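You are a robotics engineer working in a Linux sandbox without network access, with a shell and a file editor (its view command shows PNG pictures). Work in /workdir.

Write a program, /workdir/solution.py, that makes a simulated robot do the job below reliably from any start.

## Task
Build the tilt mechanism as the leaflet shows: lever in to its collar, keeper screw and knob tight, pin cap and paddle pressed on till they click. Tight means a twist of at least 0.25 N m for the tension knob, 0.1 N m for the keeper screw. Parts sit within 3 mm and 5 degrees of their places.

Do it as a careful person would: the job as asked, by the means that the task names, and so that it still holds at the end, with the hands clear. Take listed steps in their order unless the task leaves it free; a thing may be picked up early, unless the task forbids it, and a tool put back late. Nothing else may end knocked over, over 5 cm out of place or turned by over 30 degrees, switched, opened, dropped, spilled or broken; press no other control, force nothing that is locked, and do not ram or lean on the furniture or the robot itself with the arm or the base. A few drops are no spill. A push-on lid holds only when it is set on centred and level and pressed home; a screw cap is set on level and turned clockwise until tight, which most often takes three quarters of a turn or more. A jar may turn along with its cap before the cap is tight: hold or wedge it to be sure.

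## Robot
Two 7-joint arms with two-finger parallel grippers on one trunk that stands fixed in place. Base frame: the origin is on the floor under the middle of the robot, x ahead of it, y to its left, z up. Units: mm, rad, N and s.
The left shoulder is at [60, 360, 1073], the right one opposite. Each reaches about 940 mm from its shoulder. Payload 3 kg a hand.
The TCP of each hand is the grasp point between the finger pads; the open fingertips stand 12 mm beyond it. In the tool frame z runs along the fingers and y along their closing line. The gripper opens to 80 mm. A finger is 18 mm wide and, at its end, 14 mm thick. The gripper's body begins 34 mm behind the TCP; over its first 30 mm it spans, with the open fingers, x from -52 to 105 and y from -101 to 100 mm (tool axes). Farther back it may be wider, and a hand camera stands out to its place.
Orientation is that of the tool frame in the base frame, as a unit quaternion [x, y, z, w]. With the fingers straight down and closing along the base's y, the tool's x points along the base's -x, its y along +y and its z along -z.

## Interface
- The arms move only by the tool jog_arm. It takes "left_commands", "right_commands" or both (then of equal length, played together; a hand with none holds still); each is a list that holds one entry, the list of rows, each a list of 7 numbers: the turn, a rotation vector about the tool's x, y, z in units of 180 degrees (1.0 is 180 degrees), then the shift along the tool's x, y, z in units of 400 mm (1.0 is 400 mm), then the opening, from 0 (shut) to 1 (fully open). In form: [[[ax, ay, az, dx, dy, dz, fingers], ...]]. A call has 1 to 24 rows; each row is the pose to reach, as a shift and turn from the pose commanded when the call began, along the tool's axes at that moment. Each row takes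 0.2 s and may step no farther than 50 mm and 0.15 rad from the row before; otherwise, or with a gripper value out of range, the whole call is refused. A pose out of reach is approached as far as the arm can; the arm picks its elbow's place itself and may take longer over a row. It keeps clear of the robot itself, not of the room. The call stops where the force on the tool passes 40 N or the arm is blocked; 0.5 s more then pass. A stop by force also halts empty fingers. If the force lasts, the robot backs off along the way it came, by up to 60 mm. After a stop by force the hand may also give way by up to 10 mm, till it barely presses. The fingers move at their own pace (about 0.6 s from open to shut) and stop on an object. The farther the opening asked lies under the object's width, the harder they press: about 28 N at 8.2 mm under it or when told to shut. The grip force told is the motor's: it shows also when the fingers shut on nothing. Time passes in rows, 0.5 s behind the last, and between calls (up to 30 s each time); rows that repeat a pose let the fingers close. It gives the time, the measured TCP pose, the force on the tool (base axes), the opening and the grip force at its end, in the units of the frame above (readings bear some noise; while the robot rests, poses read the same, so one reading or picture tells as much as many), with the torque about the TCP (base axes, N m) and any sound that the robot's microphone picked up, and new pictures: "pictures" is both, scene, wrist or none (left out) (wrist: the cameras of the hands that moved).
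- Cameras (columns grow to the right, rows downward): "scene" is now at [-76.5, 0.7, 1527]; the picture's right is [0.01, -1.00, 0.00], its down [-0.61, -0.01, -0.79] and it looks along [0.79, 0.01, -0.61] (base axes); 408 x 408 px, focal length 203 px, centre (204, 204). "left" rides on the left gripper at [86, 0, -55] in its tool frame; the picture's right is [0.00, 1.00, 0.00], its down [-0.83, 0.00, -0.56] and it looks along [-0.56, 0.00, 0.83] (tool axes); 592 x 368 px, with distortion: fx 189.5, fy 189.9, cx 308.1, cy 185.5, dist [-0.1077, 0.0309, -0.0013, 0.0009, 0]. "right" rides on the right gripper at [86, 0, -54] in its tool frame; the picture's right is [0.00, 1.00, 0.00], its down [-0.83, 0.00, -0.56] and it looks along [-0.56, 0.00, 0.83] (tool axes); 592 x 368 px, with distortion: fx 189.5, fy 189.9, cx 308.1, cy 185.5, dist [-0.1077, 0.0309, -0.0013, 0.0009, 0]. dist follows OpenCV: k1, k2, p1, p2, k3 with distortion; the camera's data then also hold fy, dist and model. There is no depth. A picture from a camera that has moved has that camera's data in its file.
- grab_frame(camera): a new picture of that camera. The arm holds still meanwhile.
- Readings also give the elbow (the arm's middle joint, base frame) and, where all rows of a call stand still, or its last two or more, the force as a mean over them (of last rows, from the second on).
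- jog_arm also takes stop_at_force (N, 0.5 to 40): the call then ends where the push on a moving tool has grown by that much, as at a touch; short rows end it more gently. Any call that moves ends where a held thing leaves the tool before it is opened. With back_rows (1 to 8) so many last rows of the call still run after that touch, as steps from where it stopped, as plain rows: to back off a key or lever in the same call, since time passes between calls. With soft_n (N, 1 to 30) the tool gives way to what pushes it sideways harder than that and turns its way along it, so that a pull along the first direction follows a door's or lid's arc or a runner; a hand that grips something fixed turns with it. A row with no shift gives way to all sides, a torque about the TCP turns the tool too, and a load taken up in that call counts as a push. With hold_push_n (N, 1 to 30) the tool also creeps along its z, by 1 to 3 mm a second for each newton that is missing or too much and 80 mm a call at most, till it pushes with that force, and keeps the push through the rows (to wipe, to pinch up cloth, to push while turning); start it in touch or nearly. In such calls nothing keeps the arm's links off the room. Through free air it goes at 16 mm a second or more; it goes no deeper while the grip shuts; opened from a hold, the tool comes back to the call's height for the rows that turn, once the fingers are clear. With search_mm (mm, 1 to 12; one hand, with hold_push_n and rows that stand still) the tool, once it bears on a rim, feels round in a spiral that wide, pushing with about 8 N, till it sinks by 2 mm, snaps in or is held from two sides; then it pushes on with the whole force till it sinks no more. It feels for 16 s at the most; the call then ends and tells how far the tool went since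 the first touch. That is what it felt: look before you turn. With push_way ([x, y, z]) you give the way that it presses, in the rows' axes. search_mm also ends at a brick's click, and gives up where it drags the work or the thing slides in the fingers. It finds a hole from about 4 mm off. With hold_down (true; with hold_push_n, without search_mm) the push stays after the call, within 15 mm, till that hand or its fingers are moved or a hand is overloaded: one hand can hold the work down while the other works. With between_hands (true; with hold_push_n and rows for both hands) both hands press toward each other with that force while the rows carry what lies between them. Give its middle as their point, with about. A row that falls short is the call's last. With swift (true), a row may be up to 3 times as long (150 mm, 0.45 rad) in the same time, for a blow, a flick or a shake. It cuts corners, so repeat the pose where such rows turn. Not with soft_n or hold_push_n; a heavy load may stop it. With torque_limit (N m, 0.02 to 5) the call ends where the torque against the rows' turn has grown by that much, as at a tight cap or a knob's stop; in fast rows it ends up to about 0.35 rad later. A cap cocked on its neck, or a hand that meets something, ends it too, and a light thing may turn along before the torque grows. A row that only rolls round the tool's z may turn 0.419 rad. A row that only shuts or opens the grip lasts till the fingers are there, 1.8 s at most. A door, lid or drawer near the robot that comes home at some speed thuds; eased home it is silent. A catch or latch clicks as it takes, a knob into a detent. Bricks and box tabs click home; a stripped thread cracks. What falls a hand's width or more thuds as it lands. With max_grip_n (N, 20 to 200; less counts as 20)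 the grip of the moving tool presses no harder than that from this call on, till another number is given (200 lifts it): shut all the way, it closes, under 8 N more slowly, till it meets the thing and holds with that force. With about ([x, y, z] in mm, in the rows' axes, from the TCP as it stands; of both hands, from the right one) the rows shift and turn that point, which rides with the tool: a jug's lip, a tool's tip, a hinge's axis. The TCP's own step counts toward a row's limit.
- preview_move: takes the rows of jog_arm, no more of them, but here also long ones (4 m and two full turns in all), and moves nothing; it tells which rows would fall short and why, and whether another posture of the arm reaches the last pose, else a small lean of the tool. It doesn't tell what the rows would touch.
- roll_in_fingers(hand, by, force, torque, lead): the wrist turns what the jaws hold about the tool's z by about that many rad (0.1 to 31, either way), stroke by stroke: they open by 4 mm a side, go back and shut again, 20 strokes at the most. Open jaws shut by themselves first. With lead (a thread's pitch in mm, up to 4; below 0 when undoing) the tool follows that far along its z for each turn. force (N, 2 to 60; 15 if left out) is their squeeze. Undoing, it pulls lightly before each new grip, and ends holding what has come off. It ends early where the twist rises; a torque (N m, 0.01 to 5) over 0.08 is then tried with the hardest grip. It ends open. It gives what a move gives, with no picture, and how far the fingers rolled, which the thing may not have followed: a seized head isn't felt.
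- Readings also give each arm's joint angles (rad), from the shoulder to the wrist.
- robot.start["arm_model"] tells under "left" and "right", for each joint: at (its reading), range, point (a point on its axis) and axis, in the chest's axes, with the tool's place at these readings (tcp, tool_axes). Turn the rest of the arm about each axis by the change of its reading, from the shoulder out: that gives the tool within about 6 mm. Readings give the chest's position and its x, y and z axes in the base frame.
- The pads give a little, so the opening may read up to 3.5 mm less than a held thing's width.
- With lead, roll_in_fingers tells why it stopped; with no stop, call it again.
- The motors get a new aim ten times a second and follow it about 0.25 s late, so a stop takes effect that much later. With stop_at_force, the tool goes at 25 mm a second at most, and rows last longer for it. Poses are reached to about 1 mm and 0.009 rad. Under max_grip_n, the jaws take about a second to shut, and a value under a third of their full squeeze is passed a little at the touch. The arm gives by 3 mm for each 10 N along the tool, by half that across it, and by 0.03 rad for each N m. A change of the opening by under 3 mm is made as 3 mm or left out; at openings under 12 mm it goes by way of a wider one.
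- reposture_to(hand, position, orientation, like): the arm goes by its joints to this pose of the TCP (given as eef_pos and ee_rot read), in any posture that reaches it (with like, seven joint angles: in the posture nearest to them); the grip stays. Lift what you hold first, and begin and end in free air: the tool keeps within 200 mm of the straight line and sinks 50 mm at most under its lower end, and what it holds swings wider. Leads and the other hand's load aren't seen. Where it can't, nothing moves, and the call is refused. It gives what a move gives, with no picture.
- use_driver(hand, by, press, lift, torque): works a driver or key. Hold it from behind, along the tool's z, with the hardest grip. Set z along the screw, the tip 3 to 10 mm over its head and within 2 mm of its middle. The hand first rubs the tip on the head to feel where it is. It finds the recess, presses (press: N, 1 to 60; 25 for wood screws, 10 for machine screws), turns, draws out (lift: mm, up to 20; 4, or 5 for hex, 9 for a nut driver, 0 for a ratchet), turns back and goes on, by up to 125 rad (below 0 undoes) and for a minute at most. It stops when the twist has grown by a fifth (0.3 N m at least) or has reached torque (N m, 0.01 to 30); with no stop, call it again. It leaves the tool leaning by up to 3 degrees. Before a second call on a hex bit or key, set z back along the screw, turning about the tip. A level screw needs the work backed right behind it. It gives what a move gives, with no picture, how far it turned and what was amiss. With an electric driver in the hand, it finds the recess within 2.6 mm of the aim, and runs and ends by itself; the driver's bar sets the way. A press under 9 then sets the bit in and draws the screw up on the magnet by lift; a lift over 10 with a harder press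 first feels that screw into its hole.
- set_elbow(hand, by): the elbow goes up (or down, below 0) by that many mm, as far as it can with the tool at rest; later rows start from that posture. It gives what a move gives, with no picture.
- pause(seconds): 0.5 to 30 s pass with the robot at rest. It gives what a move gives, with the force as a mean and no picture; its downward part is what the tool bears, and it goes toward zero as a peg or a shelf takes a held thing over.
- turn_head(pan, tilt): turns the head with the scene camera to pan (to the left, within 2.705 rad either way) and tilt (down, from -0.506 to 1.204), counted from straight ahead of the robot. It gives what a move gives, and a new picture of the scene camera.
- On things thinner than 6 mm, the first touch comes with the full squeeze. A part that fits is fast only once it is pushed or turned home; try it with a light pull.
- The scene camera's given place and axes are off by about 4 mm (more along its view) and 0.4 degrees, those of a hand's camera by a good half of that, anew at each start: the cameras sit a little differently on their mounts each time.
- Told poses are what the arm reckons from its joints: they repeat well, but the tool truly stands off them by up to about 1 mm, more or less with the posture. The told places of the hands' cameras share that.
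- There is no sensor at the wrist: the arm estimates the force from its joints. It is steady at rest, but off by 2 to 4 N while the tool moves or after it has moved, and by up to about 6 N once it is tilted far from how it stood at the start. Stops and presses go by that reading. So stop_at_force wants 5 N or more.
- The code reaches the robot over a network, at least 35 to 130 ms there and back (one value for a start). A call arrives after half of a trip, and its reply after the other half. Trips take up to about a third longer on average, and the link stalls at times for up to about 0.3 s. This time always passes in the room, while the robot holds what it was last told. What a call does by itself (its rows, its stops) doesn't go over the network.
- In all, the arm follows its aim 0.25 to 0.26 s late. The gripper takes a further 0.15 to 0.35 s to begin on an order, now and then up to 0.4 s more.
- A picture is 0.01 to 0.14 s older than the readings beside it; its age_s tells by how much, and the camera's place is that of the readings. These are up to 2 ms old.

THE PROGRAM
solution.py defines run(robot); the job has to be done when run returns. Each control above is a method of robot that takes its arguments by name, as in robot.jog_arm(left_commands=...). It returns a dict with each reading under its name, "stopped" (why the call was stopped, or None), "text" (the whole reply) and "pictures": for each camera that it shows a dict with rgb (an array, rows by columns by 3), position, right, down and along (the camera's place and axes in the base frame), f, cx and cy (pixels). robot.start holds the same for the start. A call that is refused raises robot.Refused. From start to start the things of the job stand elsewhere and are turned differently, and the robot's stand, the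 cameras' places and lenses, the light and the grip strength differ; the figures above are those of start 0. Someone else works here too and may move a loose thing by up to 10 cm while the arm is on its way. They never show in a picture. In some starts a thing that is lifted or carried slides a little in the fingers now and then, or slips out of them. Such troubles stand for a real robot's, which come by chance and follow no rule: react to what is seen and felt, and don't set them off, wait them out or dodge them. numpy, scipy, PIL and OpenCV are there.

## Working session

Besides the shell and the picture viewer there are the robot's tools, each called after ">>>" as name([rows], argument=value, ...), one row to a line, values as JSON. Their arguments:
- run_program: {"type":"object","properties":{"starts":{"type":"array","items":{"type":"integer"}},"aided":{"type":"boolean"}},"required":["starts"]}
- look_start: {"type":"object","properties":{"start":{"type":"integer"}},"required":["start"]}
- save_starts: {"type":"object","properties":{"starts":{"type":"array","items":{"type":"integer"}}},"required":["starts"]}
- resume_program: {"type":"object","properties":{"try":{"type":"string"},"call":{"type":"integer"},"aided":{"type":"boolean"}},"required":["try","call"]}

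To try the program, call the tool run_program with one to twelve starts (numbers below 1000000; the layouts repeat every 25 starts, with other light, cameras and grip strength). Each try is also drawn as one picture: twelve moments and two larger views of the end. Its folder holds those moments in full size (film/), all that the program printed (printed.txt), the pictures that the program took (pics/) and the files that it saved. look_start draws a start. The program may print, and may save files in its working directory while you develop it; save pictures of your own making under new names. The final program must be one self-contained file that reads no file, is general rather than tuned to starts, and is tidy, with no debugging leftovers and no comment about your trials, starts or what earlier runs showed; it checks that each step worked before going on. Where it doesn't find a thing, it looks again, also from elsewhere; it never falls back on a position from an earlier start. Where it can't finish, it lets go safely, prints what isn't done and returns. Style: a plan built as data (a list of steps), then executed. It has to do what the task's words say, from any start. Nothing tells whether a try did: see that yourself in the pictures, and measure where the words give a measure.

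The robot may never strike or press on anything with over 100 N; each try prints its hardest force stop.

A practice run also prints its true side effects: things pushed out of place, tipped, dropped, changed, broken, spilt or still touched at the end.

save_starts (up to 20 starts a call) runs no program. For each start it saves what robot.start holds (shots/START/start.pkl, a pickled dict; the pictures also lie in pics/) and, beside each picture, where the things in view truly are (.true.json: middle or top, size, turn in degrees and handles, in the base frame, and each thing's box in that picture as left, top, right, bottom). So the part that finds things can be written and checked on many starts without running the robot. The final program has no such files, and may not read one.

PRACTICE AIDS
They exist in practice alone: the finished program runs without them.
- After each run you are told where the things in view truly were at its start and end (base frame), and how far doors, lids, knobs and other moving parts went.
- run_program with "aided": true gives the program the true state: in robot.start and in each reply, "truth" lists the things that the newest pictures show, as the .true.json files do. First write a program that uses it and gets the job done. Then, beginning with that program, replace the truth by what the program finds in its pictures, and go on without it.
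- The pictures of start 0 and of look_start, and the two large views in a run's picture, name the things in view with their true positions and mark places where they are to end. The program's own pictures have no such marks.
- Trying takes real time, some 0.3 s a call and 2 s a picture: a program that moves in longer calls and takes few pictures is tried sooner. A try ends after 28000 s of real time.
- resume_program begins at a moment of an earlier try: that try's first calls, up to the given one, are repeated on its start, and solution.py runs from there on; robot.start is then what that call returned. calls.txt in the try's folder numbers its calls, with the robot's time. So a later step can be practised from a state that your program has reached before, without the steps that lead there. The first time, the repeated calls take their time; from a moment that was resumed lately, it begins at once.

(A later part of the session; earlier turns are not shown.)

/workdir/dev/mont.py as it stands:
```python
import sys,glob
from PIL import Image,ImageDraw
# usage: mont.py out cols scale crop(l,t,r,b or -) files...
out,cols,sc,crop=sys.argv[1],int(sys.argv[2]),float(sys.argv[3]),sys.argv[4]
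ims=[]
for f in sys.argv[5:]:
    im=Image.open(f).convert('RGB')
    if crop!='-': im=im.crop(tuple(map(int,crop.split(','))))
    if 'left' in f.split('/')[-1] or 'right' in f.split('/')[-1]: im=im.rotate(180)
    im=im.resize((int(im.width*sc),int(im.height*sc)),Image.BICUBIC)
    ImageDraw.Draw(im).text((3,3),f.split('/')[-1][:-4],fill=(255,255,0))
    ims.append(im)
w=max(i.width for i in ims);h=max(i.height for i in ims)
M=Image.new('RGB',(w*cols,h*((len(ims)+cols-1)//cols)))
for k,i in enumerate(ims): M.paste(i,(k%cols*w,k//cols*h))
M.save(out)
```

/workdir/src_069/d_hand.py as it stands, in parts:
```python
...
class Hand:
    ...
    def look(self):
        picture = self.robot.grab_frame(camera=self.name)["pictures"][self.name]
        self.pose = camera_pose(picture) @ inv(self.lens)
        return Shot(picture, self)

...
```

```bash
cd /workdir; cat src/b_parts.py src/d_hand.py src/e_bench.py
```

```text
# ---------------------------------------------------------------- the parts: how they look, lie, are held and go in

@dataclass(eq=False)
class Grip:
    pose: np.ndarray  # the tool in the part's frame
    width: float
    cost: float = 0
    rough: bool = False  # good only for moving the part to a better place
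    doubt: float = 0  # how much narrower than width the part may turn out between the fingers
    play: float = 12  # how much wider the fingers stand as they come down
    squeeze: float = 0  # the opening asked to hold the part
    hand: str = None  # the only hand that may use it


@dataclass
class Part:
    hand: str
    paints: list  # colours, each with the range of z that has it
    rests: list  # how it may lie: the slope of its z and its spin about it; the proper way comes first
    spin: float  # it is the same when turned about its z by this much
    grips: list
    way: list = ()  # the shifts from its seat through which it goes in
    home: float = 3  # how far short of the way's last point it may stop
    plain: float = 0.3  # the least share of its edges that shows when it is in its seat
    cradle: np.ndarray = None  # where the board keeps it
    pace: float = 2  # its step into the seat, in mm a row
    push: float = 9  # the force at which it counts as held up on its way in
    stray: tuple = (X, Y)  # the ways in which it may be off when it is held up, the likelier one first
    give: float = 0  # how much farther short it may stop after each try to the side

    @cached_property
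    def turns(self):
        return np.array([turn(Z, degrees) for degrees in np.arange(0, 360, self.spin)])


def grips(z, width, pitches, spins=(0,), at=(0, 0), x=0, back=0, cost=0, **kind):
    """Grips across a part at the height z, the first pitch and spin being the best. Pitch 0 is from its top."""
    return [Grip(shift(*at, z) @ turn(Z, spin) @ turn(Y, pitch) @ DOWN @ shift(x, 0, -back), width,
                 cost + 0.7 * i + 0.1 * j, **kind) for i, pitch in enumerate(pitches) for j, spin in enumerate(spins)]


def any_way(name, closing, width, centres, backs=(9,), xs=(0,)):
    """Rough grips from all round a closing line; of each kind of value the first is the best."""
    hand, cloud = gripper_shape(width + 7), SHAPES[name].cloud
    found = [Grip(shift(centre) @ swing(Y, sign * unit(closing)) @ turn(Y, pitch) @ DOWN @ shift(x, 0, -back), width, AWKWARD + i + j + k, True, 2, 7)
             for (i, centre), (j, back), (k, x) in itertools.product(*map(enumerate, (centres, backs, xs)))
             for sign in (1, -1)[:1 + (PARTS[name].spin == 360)] for pitch in range(0, 360, 15)]
    return [grip for grip in found if hand.distance(apply(inv(grip.pose), cloud)).min() > 1]


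def along(*heights):
    return np.outer(heights, Z)


def straight(start, end=0):
    return [(0, 0, start), (0, 0, end)]


def lowest(name, pose):
    return apply(pose, SHAPES[name].corners)[:, 2].min()


def grounded(name, pose, height):
    return shift(0, 0, height - lowest(name, pose)) @ pose


def resting(name, slope, spin):
    """The pose of a part that lies on a floor at the origin."""
    pose = turn(Y, 90 - slope) @ turn(Z, spin)
    return grounded(name, shift(-apply(pose, SHAPES[name].middle)) @ pose, 0)


DRIVER = "screwdriver"
PEBBLES = ("stop", "cap", "washer", "knob", "keeper", "screw")  # small and solid enough to be taken from any side
REVERSIBLE = ("stop", "spring", "sleeve", "washer")  # the same either way up
AWKWARD = 7  # grips of this cost are the last resort
UPRIGHT, LYING, INVERTED, SIDES = (90, 0), (0, 0), (-90, 0), [(0, 90), (0, -90), (0, 180)]
DARK, GREY = [("dark", 0, 999)], [("grey", 0, 999)]
SOFT = {"squeeze": 18.8, "doubt": 2}
TUMBLED = (45, -45, 60, -60, 90, -90, 135, -135)

# In the order in which they are looked for: what is easy to tell comes first.
PARTS = {
    "plate": Part("left", [("dark", 19, 21)], [UPRIGHT], 360,
                  grips(55, 66, (0, -12, 12, -24, 24), (0, 180), at=(-5, 0))),
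    "gas lift": Part("right", [("grey", 0, 85), ("dark", 85, 200)], [LYING], 7.5,
                     grips(128, 49, (90, -90)) + grips(137, 49, (90, -90), cost=1.5), straight(36), 8, stray=(2 * X, 2 * Y), cradle=frame(-Y, (-78, -140, 28))),
    "housing": Part("left", DARK, [UPRIGHT, *SIDES, INVERTED, (-49, 0), (-38, 180)], 360,
                    grips(66, 39, (0,), (90, 270, 75, 105, 255, 285), at=(SOCKET, 0))
                    + grips(68, 39, (-15, -28, 15), (90, 270), at=(SOCKET, 0), cost=1)
                    + grips(68, 39, (0, -15, -28), (45, 135, 225, 315, 0, 180), at=(SOCKET, 0), cost=2, rough=True)
                    + grips(69, 39, TUMBLED[:4], (90, 270), at=(SOCKET, 0), cost=4), straight(68), plain=0.17, stray=(1.3 * Y, 0.6 * Y)),
    DRIVER: Part("right", [("red", 104, 126), ("dark", 126, 192)], [(4, 0)], 7.5,
                 grips(149, 33, (-107, -100), back=8, hand="right") + grips(149, 33, (-105, -98), back=11, cost=3, play=7, hand="right")
                 + grips(180, 33, (60, 50), back=8, hand="left") + grips(180, 33, (-60, -50), (180,), back=8, hand="left")),
    "paddle": Part("right", DARK, [LYING, (0, 90)], 180,
                   grips(12, 15, (90, 75), (0, 5, -5, 7, -7), back=9)
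                   + grips(55, 42.6, (90, -90, 75, -75), back=8, cost=2, rough=True), straight(30), 12, 0.2),
    "lever": Part("right", DARK, [(-2, 0)], 7.5, grips(118, 7.6, (90, 75), back=6.5) + grips(118, 7.6, (90, -90), back=9.5, cost=2),
                  straight(86), 2, 0.4, stray=(2.8 * X, 1.6 * Y), cradle=frame(-Y, (-139, -80, 14))),
    "pin": Part("left", GREY, [(3, 0)], 15, grips(85, 15.8, (-50, -60, -70), x=-5.7, back=8.7)
                + grips(50, 7.8, (-90, 90), back=8, cost=2, rough=True), straight(90), 4, 0.35, stray=(2 * X, 1.4 * Y), cradle=frame(Y, (-134, 275.3, 14))),
    "washer": Part("left", GREY, [UPRIGHT], 15, grips(11, 34.2, (0,)) + grips(13.4, 34.2, (0,), cost=2), straight(24), 6,
                   cradle=shift(-5, 325, 7)),
    "stop": Part("left", [("red", 0, 99)], [UPRIGHT, LYING], 7.5,
                 grips(15, 22, (0,), **SOFT) + grips(16.3, 22, (-15, -28, 15), cost=1, rough=True, **SOFT)
                 + grips(7, 22, (60, -60, 90), back=7, cost=3, rough=True, **SOFT), straight(50), 8),
    "cap": Part("right", [("orange", 0, 99)], [UPRIGHT, LYING, INVERTED], 15,
                grips(17, 16.8, (-28,)) + grips(16.5, 16.8, (0, -15, 15), cost=1, rough=True)
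                + grips(11, 16.8, (-75, -60), back=9, cost=3) + grips(9, 16.8, (60, 90), back=9, cost=4, rough=True)
                + grips(-0.3, 16.8, (152, -152, 160, -160), cost=4, rough=True), straight(22), 6, 0.36),
    "keeper": Part("right", GREY, [UPRIGHT, *SIDES, INVERTED, (56, 0), (-54, 0)], 360,
                   grips(38, 25.3, (-10, -20, -30), (-90,), at=(-13.5, 0)) + grips(38, 25.3, (10, 20), (90,), at=(-13.5, 0), cost=2)
                   + grips(36, 15.2, (0, -20, 20), (0, 180), at=(-13.5, 0), cost=2, rough=True)
                   + grips(33, 25.3, (-60, 60, -90, 90), (-90, 90), at=(-13.5, 0), back=9, cost=4, rough=True),
                   [(0, 1.5, 26), (0, 1.5, 9), (0, 0, 6), (0, 0, 0)], 2.6, 0.4, pace=1.2, stray=(1.5 * Y, 0.8 * X)),
    "sleeve": Part("left", GREY, [UPRIGHT, LYING], 15,
                   grips(36, 46, (0, -15, -28, 15)) + grips(26, 46, TUMBLED, back=6, cost=3), straight(64), 8),
    "spring": Part("left", GREY, [UPRIGHT, LYING], 15,
                   grips(36, 34, (0, -15, -28, 15)) + grips(28, 34, TUMBLED, back=4, cost=3), straight(64), 2.5),
    "knob": Part("left", DARK, [UPRIGHT, LYING, INVERTED], 15,
                 grips(32, 52.5, (0,), doubt=2) + grips(34, 52.5, (-15, -28, 15), cost=1, rough=True, doubt=2)
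                 + grips(28, 52.5, TUMBLED, back=7, cost=3, rough=True, doubt=2), straight(20, 10), 2.5, 0.13),
    "screw": Part("right", [("speck", 0, 99)], [(14, 0), INVERTED], 15,
                  grips(13.4, 9.6, (76,), x=5.5, back=8.3)
                  + [grip for x in (0, 5, -5) for grip in grips(4, 4.7, (155, 180, 205), x=x, back=6.5, cost=2 + abs(x), rough=True)],
                  [(0.3, 0, 17), (0.3, 0, 10), (0, 0, 7)], 1, pace=0.8, push=6, stray=(0.8 * Y, 0.8 * X), give=0.2),
}

# For parts that have fallen awkwardly: the closing line, the width, and where the pads may lie.
ASIDE = (0, 5, -5)
for part_name, *pinch in [
        ("gas lift", Y, 49, along(124, 108, 140), (2, 8)),
        ("housing", Y, 57.6, [(-30, 0, 30), (-30, 0, 14), (-30, 0, 42), (-55, 0, 30), (-6, 0, 30)], (2, 10)),
        ("housing", X, 39, [(SOCKET, 0, 68)], (4, 9)),
        ("housing", Z, 50.7, [(-4, 0, 25.3), (-4, 18, 25.3), (-4, -18, 25.3)], (4,)),
        (DRIVER, Y, 33, along(149, 175, 125), (8, 3)),
        (DRIVER, Y, 4.6, along(90, 75), (9.5,)),
        ("paddle", Y, 15, along(12)),
        ("paddle", Y, 42.6, along(55)),
        ("paddle", X, 15.4, along(55, 68, 12), (2, 10)),
        ("lever", Y, 7.6, along(118, 95, 145, 60, 170, 35), (9.5,), ASIDE),
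        ("pin", Y, 7.8, along(60, 40, 20), (9.5,), ASIDE),
        ("pin", Y, 15.8, along(85), (9,), ASIDE),
        ("washer", Y, 34.2, along(2.4), (9, 4), ASIDE),
        ("stop", Y, 22, along(7, 11), (9,), ASIDE),
        ("cap", Y, 16.8, along(9, 13, 4), (9,), ASIDE),
        ("keeper", Y, 15.2, [(-13.5, 0, 30)], (4, 10), ASIDE),
        ("keeper", X, 25.3, [(-13.5, 0, 33)], (9,), ASIDE),
        ("sleeve", Y, 46, along(26, 10), (4, 9)),
        ("spring", Y, 34, along(28, 11), (4, 9)),
        ("knob", Y, 52.5, along(28, 14), (4, 9)),
        ("screw", Y, 9.6, along(13.4), (9.6,), ASIDE)]:
    PARTS[part_name].grips += any_way(part_name, *pinch)


# ---------------------------------------------------------------- arms

class Arm:
    """The kinematics of one arm, for many postures at once."""

    def __init__(self, model, chest):
        self.at, self.limits = np.array(model["at"]), np.array(model["range"])
        self.limits[3, 0] = max(self.limits[3, 0], 0.5)
        self.axes, self.points = unit(model["axis"]) @ chest[:3, :3].T, apply(chest, model["point"])
        self.tool = chest @ rigid(np.transpose(model["tool_axes"]), model["tcp"])
        self.cross = np.array([np.cross(np.eye(3), axis) for axis in self.axes])

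    def forward(self, joints):
        """The tool's poses, and the joints' axes and points."""
        n = len(joints)
        rotation, origin = np.tile(np.eye(3), (n, 1, 1)), np.zeros((n, 3))
        axes, points = np.zeros((n, 7, 3)), np.zeros((n, 7, 3))
        for j, k in enumerate(self.cross):
            t = (joints[:, j] - self.at[j])[:, None, None]
            axes[:, j], points[:, j] = rotation @ self.axes[j], rotation @ self.points[j] + origin
            rotation = rotation @ (np.eye(3) + np.sin(t) * k + (1 - np.cos(t)) * (k @ k))
            origin = points[:, j] - rotation @ self.points[j]
        poses = np.tile(np.eye(4), (n, 1, 1))
        poses[:, :3, :3], poses[:, :3, 3] = rotation, origin
        return poses @ self.tool, axes, points

    def solve(self, goals, seeds, rounds=30):
        """Joint angles for the goals, found from the seeds, and whether each goal is reached."""
        joints = np.array(np.broadcast_to(seeds, (len(goals), 7)), float)
        low, high = self.limits[:, 0] + 0.04, self.limits[:, 1] - 0.04
        for _ in range(rounds):
            poses, axes, points = self.forward(joints)
            error = np.c_[(goals[:, :3, 3] - poses[:, :3, 3]) / 300,
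                          np.radians(rotvec(goals[:, :3, :3] @ poses[:, :3, :3].transpose(0, 2, 1)))]
            if norm(error).max() < 1e-3:
                break
            jacobian = np.concatenate([np.cross(axes, poses[:, None, :3, 3] - points) / 300, axes], 2).transpose(0, 2, 1)
            ease = np.tile([1, 1, 0.35, 1, 1, 1, 1], (len(goals), 1))
            for _ in range(2):
                eased = (jacobian * ease[:, None]).transpose(0, 2, 1)
                step = (eased @ np.linalg.solve(jacobian @ eased + 1e-3 * np.eye(6), error[..., None]))[..., 0]
                ease = ease * ~(((joints <= low) & (step < 0)) | ((joints >= high) & (step > 0)))
            step *= np.minimum(1, 0.4 / np.maximum(np.abs(step).max(1), 1e-9))[:, None]
            joints = np.clip(joints + step, low, high)
        return joints, norm(error) < 4e-3

    def links(self, joints):
        """Points along the forearm and the wrist of each posture; the arm is about 60 mm thick around them."""
        points = self.forward(joints)[2]
        return np.stack([points[:, 3] + share * (points[:, 4] - points[:, 3]) for share in np.linspace(0.2, 1, 7)], 1)

    def awkward(self, joints):
        room = np.minimum(joints - self.limits[:, 0], self.limits[:, 1] - joints)
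        cost = (np.maximum(1 - room / 0.45, 0) ** 2).sum(1) * 4 + np.maximum(np.abs(joints[:, 2]) - 0.3, 0) * 2
        return cost + 0.1 * np.abs(joints[:, 6]) + 0.2 * np.abs(joints[:, 4]) + 0.4 * np.maximum(1.4 - joints[:, 3], 0)

    def strain(self, goals):
        """For each goal how awkward its easiest posture is (infinite if there is none), and that posture."""
        goals = np.array(goals)
        seeds = [(0.2, 0.4, 0.1, 1.6, 0, 1.1, roll) for roll in (0.4, -2.2)]
        joints, reached = self.solve(np.concatenate([goals] * len(seeds)), np.repeat(seeds, len(goals), 0))
        cost = np.where(reached, self.awkward(joints), np.inf).reshape(len(seeds), -1)
        return cost.min(0), joints.reshape(len(seeds), -1, 7)[cost.argmin(0), np.arange(len(goals))]


class Hand:
    """One arm's gripper and camera, and the plain motions."""

    shapes = {}

    def __init__(self, robot, name):
        self.robot, self.name, self.side = robot, name, 1 if name == "left" else -1
        chest = rigid(np.transpose(robot.start["chest axes"]), robot.start["chest position"])
        self.arm = Arm(robot.start["arm_model"][name], chest)
        self.mount, self.wood = np.zeros(6), np.array([185.0, 157, 117])
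        self.other = None
        self.held = self.move = self.grip = None  # the part in the fingers, the move planned for it, and the grip as measured
        self.lost = False  # whether the robot has told of a loss since the fingers last moved
        self.sounds, self.barred = [], []  # barred: poses that the hand failed to get to
        self.read(robot.start)
        self.aim, self.asked = self.pose, min(self.opening, 80)  # what the robot was last told
        self.doubt = np.zeros(2)  # the variance of the aim's place and turn, in units of that of one reading
        self.lens = inv(self.pose) @ camera_pose(robot.start["pictures"][name])

    def read(self, reply):
        self.pose = rigid(Rotation.from_quat(reply[self.name + "_ee_rot"]).as_matrix(), reply[self.name + "_eef_pos"])
        self.opening, self.joints = reply[self.name + "_opening"], np.array(reply[self.name + "_joint angles"])
        self.force, self.moment = np.array(reply[self.name + "_force"]), np.array(reply[self.name + "_moment"])

    def call(self, control, **arguments):
< truncated lines 249-287 >
...penings=None, partner=None, **options):
        """Runs through the poses, one a row, till they are done or a call is stopped. partner: the other hand's."""
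        jobs = [(self, poses, openings or [self.asked] * len(poses))]
        jobs += [(self.other, partner, [self.other.asked] * len(poses))] if partner else []
        for first in range(0, len(poses), 24):
            commands, last = {}, min(first + 24, len(poses)) - 1
            for hand, goals, widths in jobs:
                steps = [inv(hand.aim) @ goal for goal in goals[first:last + 1]]
                rows = [[*(rotvec(step) / 180), *(step[:3, 3] / 400), np.clip(width / 80, 0, 1)]
                        for step, width in zip(steps, widths[first:])]
                commands[hand.name + "_commands"] = [np.array(rows).tolist()]
            reply = self.call("jog_arm", **commands, **options)
            row = re.search(r"row (\d+)", reply["stopped"] or "")
            for hand, goals, widths in jobs:
                hand.asked = widths[last]
                hand.track([hand.aim, *goals[first:last + 1]][:int(row[1]) + 1 if row else None], reply["stopped"])
            if reply["stopped"] or self.short_of(poses[last]):
                break
        return reply

    def track(self, poses, stopped):
        """Rows count from the commanded pose, which is not told: reckons it from the rows run and the readings."""
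        a, b = poses[-2:]
        way, moved = b[:3, 3] - a[:3, 3], apart(poses[0], b)
        self.aim = blend(a, b, np.clip((self.pose - a)[:3, 3] @ way / (way @ way + 0.01), -3, 1)) if stopped else b
        self.doubt += (bool(stopped) + self.doubt[1] * (moved / 100) ** 2 + 0.02, 0.002)
        askew = norm(rotvec(inv(self.aim) @ self.pose)) > 1.5 + 3 * norm(self.moment)
        if askew or self.short_of(self.aim) or "now the measured one" in (stopped or ""):
            self.aim, self.doubt = self.pose, np.ones(2)
        elif moved > 2 and norm(self.force) < 4.5:
            gain = self.doubt / (self.doubt + 1)
            place = blend(self.aim, self.pose, gain[0])[:3, 3]
            self.aim, self.doubt = blend(self.aim, self.pose, gain[1]), self.doubt * (1 - gain)
            self.aim[:3, 3] = place

    def route(self, goals, step=40, degrees=7.5, start=None):
        """Rows along straight lines through the goals."""
        poses, last = [], self.aim if start is None else start
        for goal in goals:
            n = max(norm(goal[:3, 3] - last[:3, 3]) / step, norm(rotvec(inv(last) @ goal)) / degrees) - 1e-6
            poses += [blend(last, goal, share) for share in np.linspace(0, 1, int(np.ceil(n)) + 1)[1:]]
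            last = goal
        return poses

    def sweep(self, start, goal, joints):
        """Rows along a straight line, the wrist rolling the way that its joints allow; the last joints, or None."""
        leaning = swing(start[:3, 2], goal[:3, 2])
        lean, roll = rotvec(leaning), heading(inv(leaning @ start) @ goal)
        rolls = np.array([roll, roll - 360 * np.sign(roll)])

        def between(roll, share):
            pose = turn(lean, norm(lean) * share) @ start @ turn(Z, roll * share)
            pose[:3, 3] = start[:3, 3] + share * (goal[:3, 3] - start[:3, 3])
            return pose

        cost, misses = np.abs(rolls) / 360, np.zeros(2)
        for share in np.linspace(0, 1, 9):
            joints, reached = self.arm.solve(np.array([between(r, share) for r in rolls]), joints, 14)
            cost, misses = cost + self.arm.awkward(joints) * (1 if share == 1 else 0.3), misses + ~reached
        best = (cost + 20 * misses).argmin()
        n = int(max(norm(goal[:3, 3] - start[:3, 3]) / 30, (norm(lean) + abs(rolls[best])) / 8)) + 1
        return [between(rolls[best], share) for share in np.linspace(0, 1, n + 1)[1:]], None if misses[best] else joints[best]

    def line(self, *goals, step=40, rest=0, **options):
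        return self.rows(self.route(goals, step) + [goals[-1]] * rest or [goals[-1]], **options)

    def miss(self, goal):
        return apart(self.pose, goal)

    def failures(self, goal):
        return sum(apart(goal, pose) < 10 for pose in self.barred)

    def short_of(self, goal):
        """Whether the tool is farther from the goal than the arm's give explains."""
        return self.miss(goal) > 5 + 0.5 * norm(self.force)

    def feel(self, *goals, force=6, step=2):
        """Goes slowly through the goals; tells whether a touch or a loss stopped it."""
        return bool(self.line(*goals, step=step, stop_at_force=force)["stopped"])

    def rise(self, height):
        """Lifts the tool after a downward push, under which the arm has given."""
        self.aim = shift(0, 0, (self.pose - self.aim)[2, 3] - 0.3 * self.force[2]) @ self.aim
        self.line(shift(0, 0, height + 0.3 * self.force[2]) @ self.aim, step=4)

    def fingers(self, opening):
        if abs(min(opening, 80) - self.asked) > 0.5:
            self.rows([self.aim] * 3, [min(opening, 80)] * 3)
            self.lost = False

    def bears(self, grip):
        """Whether the load is still there, with the opening that the grip should have."""
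        return not self.lost and max(grip.width - grip.doubt - 4.5, 0.8) < self.opening < grip.width + 3

    def pinches(self):
        """Whether anything at all is left between the fingers once they have come to rest."""
        self.rows([self.aim] * 6)
        return self.bears(self.grip) or self.opening > self.grip.squeeze + 2.5


# ---------------------------------------------------------------- the bench: where things are, and the ways between them

class Bench:
    """What is known of the table, and motions that keep clear of it."""

    def __init__(self, robot):
        self.hands = self.left, self.right = Hand(robot, "left"), Hand(robot, "right")
        self.left.other, self.right.other = self.right, self.left
        self.poses = {}  # the board and the loose things
        self.mounted = {}  # the parts on the plate, in its frame
        self.missing = {}  # where parts that are being looked for were last; the hands still keep clear of there
        self.rivals = {}  # other places at which the survey saw something like a part
        self.vain = {name: [] for name in PARTS}  # the points at which a part seemed to be but was not to be had
        self.watcher = None  # the hand that last measured the plate
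        self.homes = {}  # where things lay before they were first taken
        self.screw_tight = False

    @property
    def board(self):
        return self.poses["board"]

    def hand_for(self, name):
        if name == DRIVER and name in self.poses and self.middle(name)[1] > self.board[1, 3] + 60:
            return self.left
        return getattr(self, PARTS[name].hand)

    def pose(self, name):
        for hand in self.hands:
            if hand.held == name:
                return hand.pose @ inv(hand.grip.pose)
        return self.poses["plate"] @ self.mounted[name] if name in self.mounted else self.poses[name]

    def middle(self, name):
        return apply(self.pose(name), SHAPES[name].middle)

    def seat(self, name):
        if name == "paddle":
            return self.pose("lever") @ inv(SEATS["lever"]) @ SEATS[name]
        return self.poses["plate"] @ SEATS[name]

    def things(self, *but):
        names = [*self.poses, *self.mounted, *(hand.held for hand in self.hands if hand.held)]
        return [(SHAPES[name], self.pose(name)) for name in names if name not in but]

    def points(self, *but):
        ghosts = [(SHAPES[name], pose) for name, pose in self.missing.items()]
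        return np.vstack([apply(pose, shape.cloud) for shape, pose in self.things(*but) + ghosts])

    def cloud(self, hand, *but):
        """Points on everything that the hand must not meet."""
        other = hand.other
        arm = other.arm.links(other.joints[None])[0][:, None] + 75 * unit(np.indices((3, 3, 3)).reshape(3, -1).T - 1)
        return np.vstack([self.points(hand.held, *but), apply(other.pose, other.shape().cloud), arm.reshape(-1, 3)])

    def headroom(self, shape, pose):
        corners = apply(pose, shape.corners)
        return (corners[:, 2] - floor(self.board, corners, 1.5)).min()

    def room(self, hand, tool, cloud):
        """The room around a hand and its load."""
        bodies = [(hand.shape(), tool)] + ([(SHAPES[hand.held], tool @ inv(hand.grip.pose))] if hand.held else [])
        return min(min(gap(*body, cloud), self.headroom(*body)) for body in bodies)

    def rate(self, hand, ways, opening, cloud, costs=0, tight=1.0):
        """The index and the cost of the best of several ways, each a list of poses of the tool."""
        shape, best, least = hand.shape(min(opening, 80)), None, np.inf
        costs = np.zeros(len(ways)) + costs
        open_ways = [i for i, way in enumerate(ways) if all(self.headroom(shape, tool) > 0.3 for tool in way)]
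        if not open_ways:
            return best, least
        strain, joints = hand.arm.strain([ways[i][end] for end in (0, -1) for i in open_ways])
        costs = costs[open_ways] + strain.reshape(2, -1).max(0)
        costs += [3 * sum(map(hand.failures, ways[i])) for i in open_ways]
        links = hand.arm.links(joints[:len(open_ways)])
        for k in np.argsort(costs):
            if costs[k] - 0.3 >= least:
                break
            over = links[k][links[k][:, 0] > 460]
            if (over[:, 2] < BOARD + 75).any() or norm(cloud[::3, None] - links[k][-3:]).min() < 75:
                continue
            gaps = []
            for tool in ways[open_ways[k]]:
                gaps.append(gap(shape, tool, cloud))
                if gaps[-1] < tight:
                    break
            cost = costs[k] + 4 / (min(gaps) + 1) - 0.01 * np.mean(gaps) if min(gaps) >= tight else np.inf
            if cost < least:
                best, least = open_ways[k], cost
        return best, least

    def path(self, hand, start, goal, joints, cloud):
        """Rows that rise as far as is needed to pass over things, and the last joints; None if there is no way."""
        ends = [(pose[:3, 3], self.room(hand, pose, cloud) - 1.5) for pose in (start, goal)]
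        wanted = lambda pose: min(20, *(room + 0.1 * norm(pose[:3, 3] - end) for end, room in ends))
        needed = lambda pose: min(6, *(room + 0.03 * norm(pose[:3, 3] - end) - 1 for end, room in ends))
        raised = lambda pose, z: shift(0, 0, max(z - pose[2, 3], 0)) @ pose
        least = min(start[2, 3], goal[2, 3])
        if not hand.held and norm(goal[:2, 3] - start[:2, 3]) > 60:
            least = max(least, OVERHEAD + 15)
        best, most = None, -np.inf
        for back, z in itertools.product((0, 60), least + np.arange(0, 330, 22)):
            away, near = start @ shift(0, 0, -back), goal @ shift(0, 0, -back)
            across, last = hand.sweep(raised(away, z), raised(near, z), joints)
            if last is None:
                continue
            poses = hand.route([away, raised(away, z)], 20, start=start) + across + hand.route([near, goal], 20, start=across[-1])
            spare = np.inf
            for pose in poses:
                room = self.room(hand, pose, cloud)
                spare = min(spare, room - wanted(pose)) if room >= needed(pose) else -np.inf
                if spare <= most + 1:
                    break
            else:
                best, most = (poses, last), spare
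            if most >= -1:
                break
        return best

    def follow(self, hand, poses, cloud):
        """Runs through rows: quickly in the open, and slowly and by feel where they near something."""
        low = lambda pose: apply(pose, hand.shape().corners)[:, 2].min() < OVERHEAD
        rooms = [self.room(hand, pose, cloud) for pose in [hand.aim, *poses]]
        close = [min(before, after) < 18 or (low(b) and b[2, 3] < a[2, 3] - 1)
                 for before, after, a, b in zip(rooms, rooms[1:], [hand.aim, *poses], poses)]
        for careful, run in itertools.groupby(zip(close, poses), key=lambda pair: pair[0]):
            rows = [pose for _, pose in run]
            reply = hand.rows(rows, **({"stop_at_force": min(11 + 0.7 * norm(hand.force), 26)} if careful else {}))
            if reply["stopped"] or hand.short_of(rows[-1]):
                hand.barred.append(poses[-1])
                raise Trouble(f"the {hand.name} hand did not get through: {reply['stopped'] or 'out of reach'}")

    def journey(self, hand, goal, cloud):
        """The rows to the goal, if need be by way of a step aside or of an easy posture."""
        direct = self.path(hand, hand.aim, goal, hand.joints, cloud)
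        if direct:
            return direct[0]
        easy = [shift(620, self.board[1, 3] + 260 * hand.side, 1000) @ turn(Z, roll) @ DOWN for roll in (0, 90, -90)]
        for via in [shift(step) @ hand.aim for step in (-100 * X, 100 * Z)] + easy:
            first = self.path(hand, hand.aim, via, hand.joints, cloud)
            second = first and self.path(hand, via, goal, first[1], cloud)
            if second:
                return first[0] + second[0]
        hand.barred.append(goal)
        raise Trouble(f"the {hand.name} hand has no free way")

    def travel(self, hand, goal, opening=None):
        """Goes to the goal and ends there with the given opening."""
        if hand.drift > 1.3 and not hand.held:
            self.park(hand)
        opening, cloud = hand.asked if opening is None else opening, self.cloud(hand)
        hand.fingers(min(hand.asked, opening))
        self.follow(hand, self.journey(hand, goal, cloud), cloud)
        hand.fingers(opening)

    def park(self, hand):
        """Takes a hand out of the way; one that holds the screwdriver stays over the table."""
        goal = shift(720, self.board[1, 3] + 400 * hand.side, 1030) @ DOWN if hand.held else parked(hand)
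        if hand.held in (None, DRIVER) and hand.miss(goal) > 20:
            cloud = self.cloud(hand)
            self.follow(hand, self.journey(hand, goal, cloud), cloud)
        if hand.drift > 0.45 and not hand.held:
            hand.reposture(goal)

    def unwind(self, hand):
        """Gets an arm out of a posture from which it finds no way: straight up, then by its joints to where it parks."""
        height = self.points(hand.held, "surroundings")[:, 2].max() + 170
        hand.feel(shift(0, 0, max(height - hand.aim[2, 3], 0)) @ hand.aim, force=12, step=5)
        if hand.pose[2, 3] > height - 30:
            hand.reposture(shift(250 * bool(hand.held), 0, max(height - parked(hand)[2, 3], 0)) @ parked(hand))


OVERHEAD = BOARD + 86  # no loose thing reaches above this


def parked(hand):
    return shift(470, 420 * hand.side, 1040) @ DOWN


def gap(shape, pose, cloud):
    """The room between a shape and the cloud, up to 40 mm."""
    near = apply(inv(pose), cloud)
    near = near[((near > shape.corners.min(0) - 40) & (near < shape.corners.max(0) + 40)).all(1)]
    return min(shape.distance(near).min(), 40) if len(near) else 40
```

```bash
cd /workdir; export OMP_NUM_THREADS=1; ls -l --time-style=full-iso runs/070_start*/film.png | awk '{print $7,$9}' | cut -c1-8,19- | tr '\n' ' '; P=runs/070_start177/pics; python3 dev/mont.py tmp/a.png 4 0.7 - $P/{423,425,428,432,438,467,469,471,473,475,477,480,484,492,521,524}_right.png; sed -n '380,450p' runs/070_start177/calls.txt | tr '\n' ';' | sed 's/jog_arm/j/g; s/grab_frame/G/g; s/ s / /g'
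```

```text
00:00:00 runs/070_start174/film.png 00:00:00 runs/070_start175/film.png 00:00:00 runs/070_start176/film.png 00:00:00 runs/070_start177/film.png 00:00:00 runs/070_start178/film.png 00:00:00 runs/070_start179/film.png 00:00:00 runs/070_start180/film.png 00:00:00 runs/070_start181/film.png 00:00:00 runs/070_start182/film.png 00:00:00 runs/070_start183/film.png 00:00:00 runs/070_start184/film.png 00:00:00 runs/070_start185/film.png 380 884.5 G;381 887.1 j;382 888.1 j;383 890.8 j;384 890.8 G;385 893.4 j;386 894.8 j;387 896.4 j;388 897.9 j;389 902.7 j;390 902.7 G;391 903.6 j;392 905.9 j;393 906.7 j;394 908.6 j;395 909.4 j;396 911.5 j;397 912.2 j;398 914.5 j;399 915.2 j;400 917.4 j;401 918.1 j;402 920.3 j;403 921.0 j;404 923.3 j;405 924.1 j;406 927.2 j;407 928.0 j;408 930.4 j;409 931.2 j;410 933.7 j;411 934.4 j;412 939.8 j;413 944.7 j;414 947.1 j;415 949.5 j;416 952.2 j;417 954.3 j;418 954.4 G;419 956.9 j;420 957.0 G;421 961.6 j;422 961.7 G;423 964.4 j;424 964.4 G;425 967.0 j;426 967.1 G;427 971.7 j;428 971.7 G;429 984.3 j;430 984.3 G;431 997.8 j;432 1002.6 j;433 1003.6 j;434 1003.6 G;435 1006.2 j;436 1007.6 j;437 1009.1 j;438 1010.7 j;439 1012.0 j;440 1013.8 j;441 1016.1 j;442 1016.2 G;443 1017.0 j;444 1019.3 j;445 1020.0 j;446 1022.0 j;447 1022.9 j;448 1025.0 j;449 1025.8 j;450 1028.1 j;
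```

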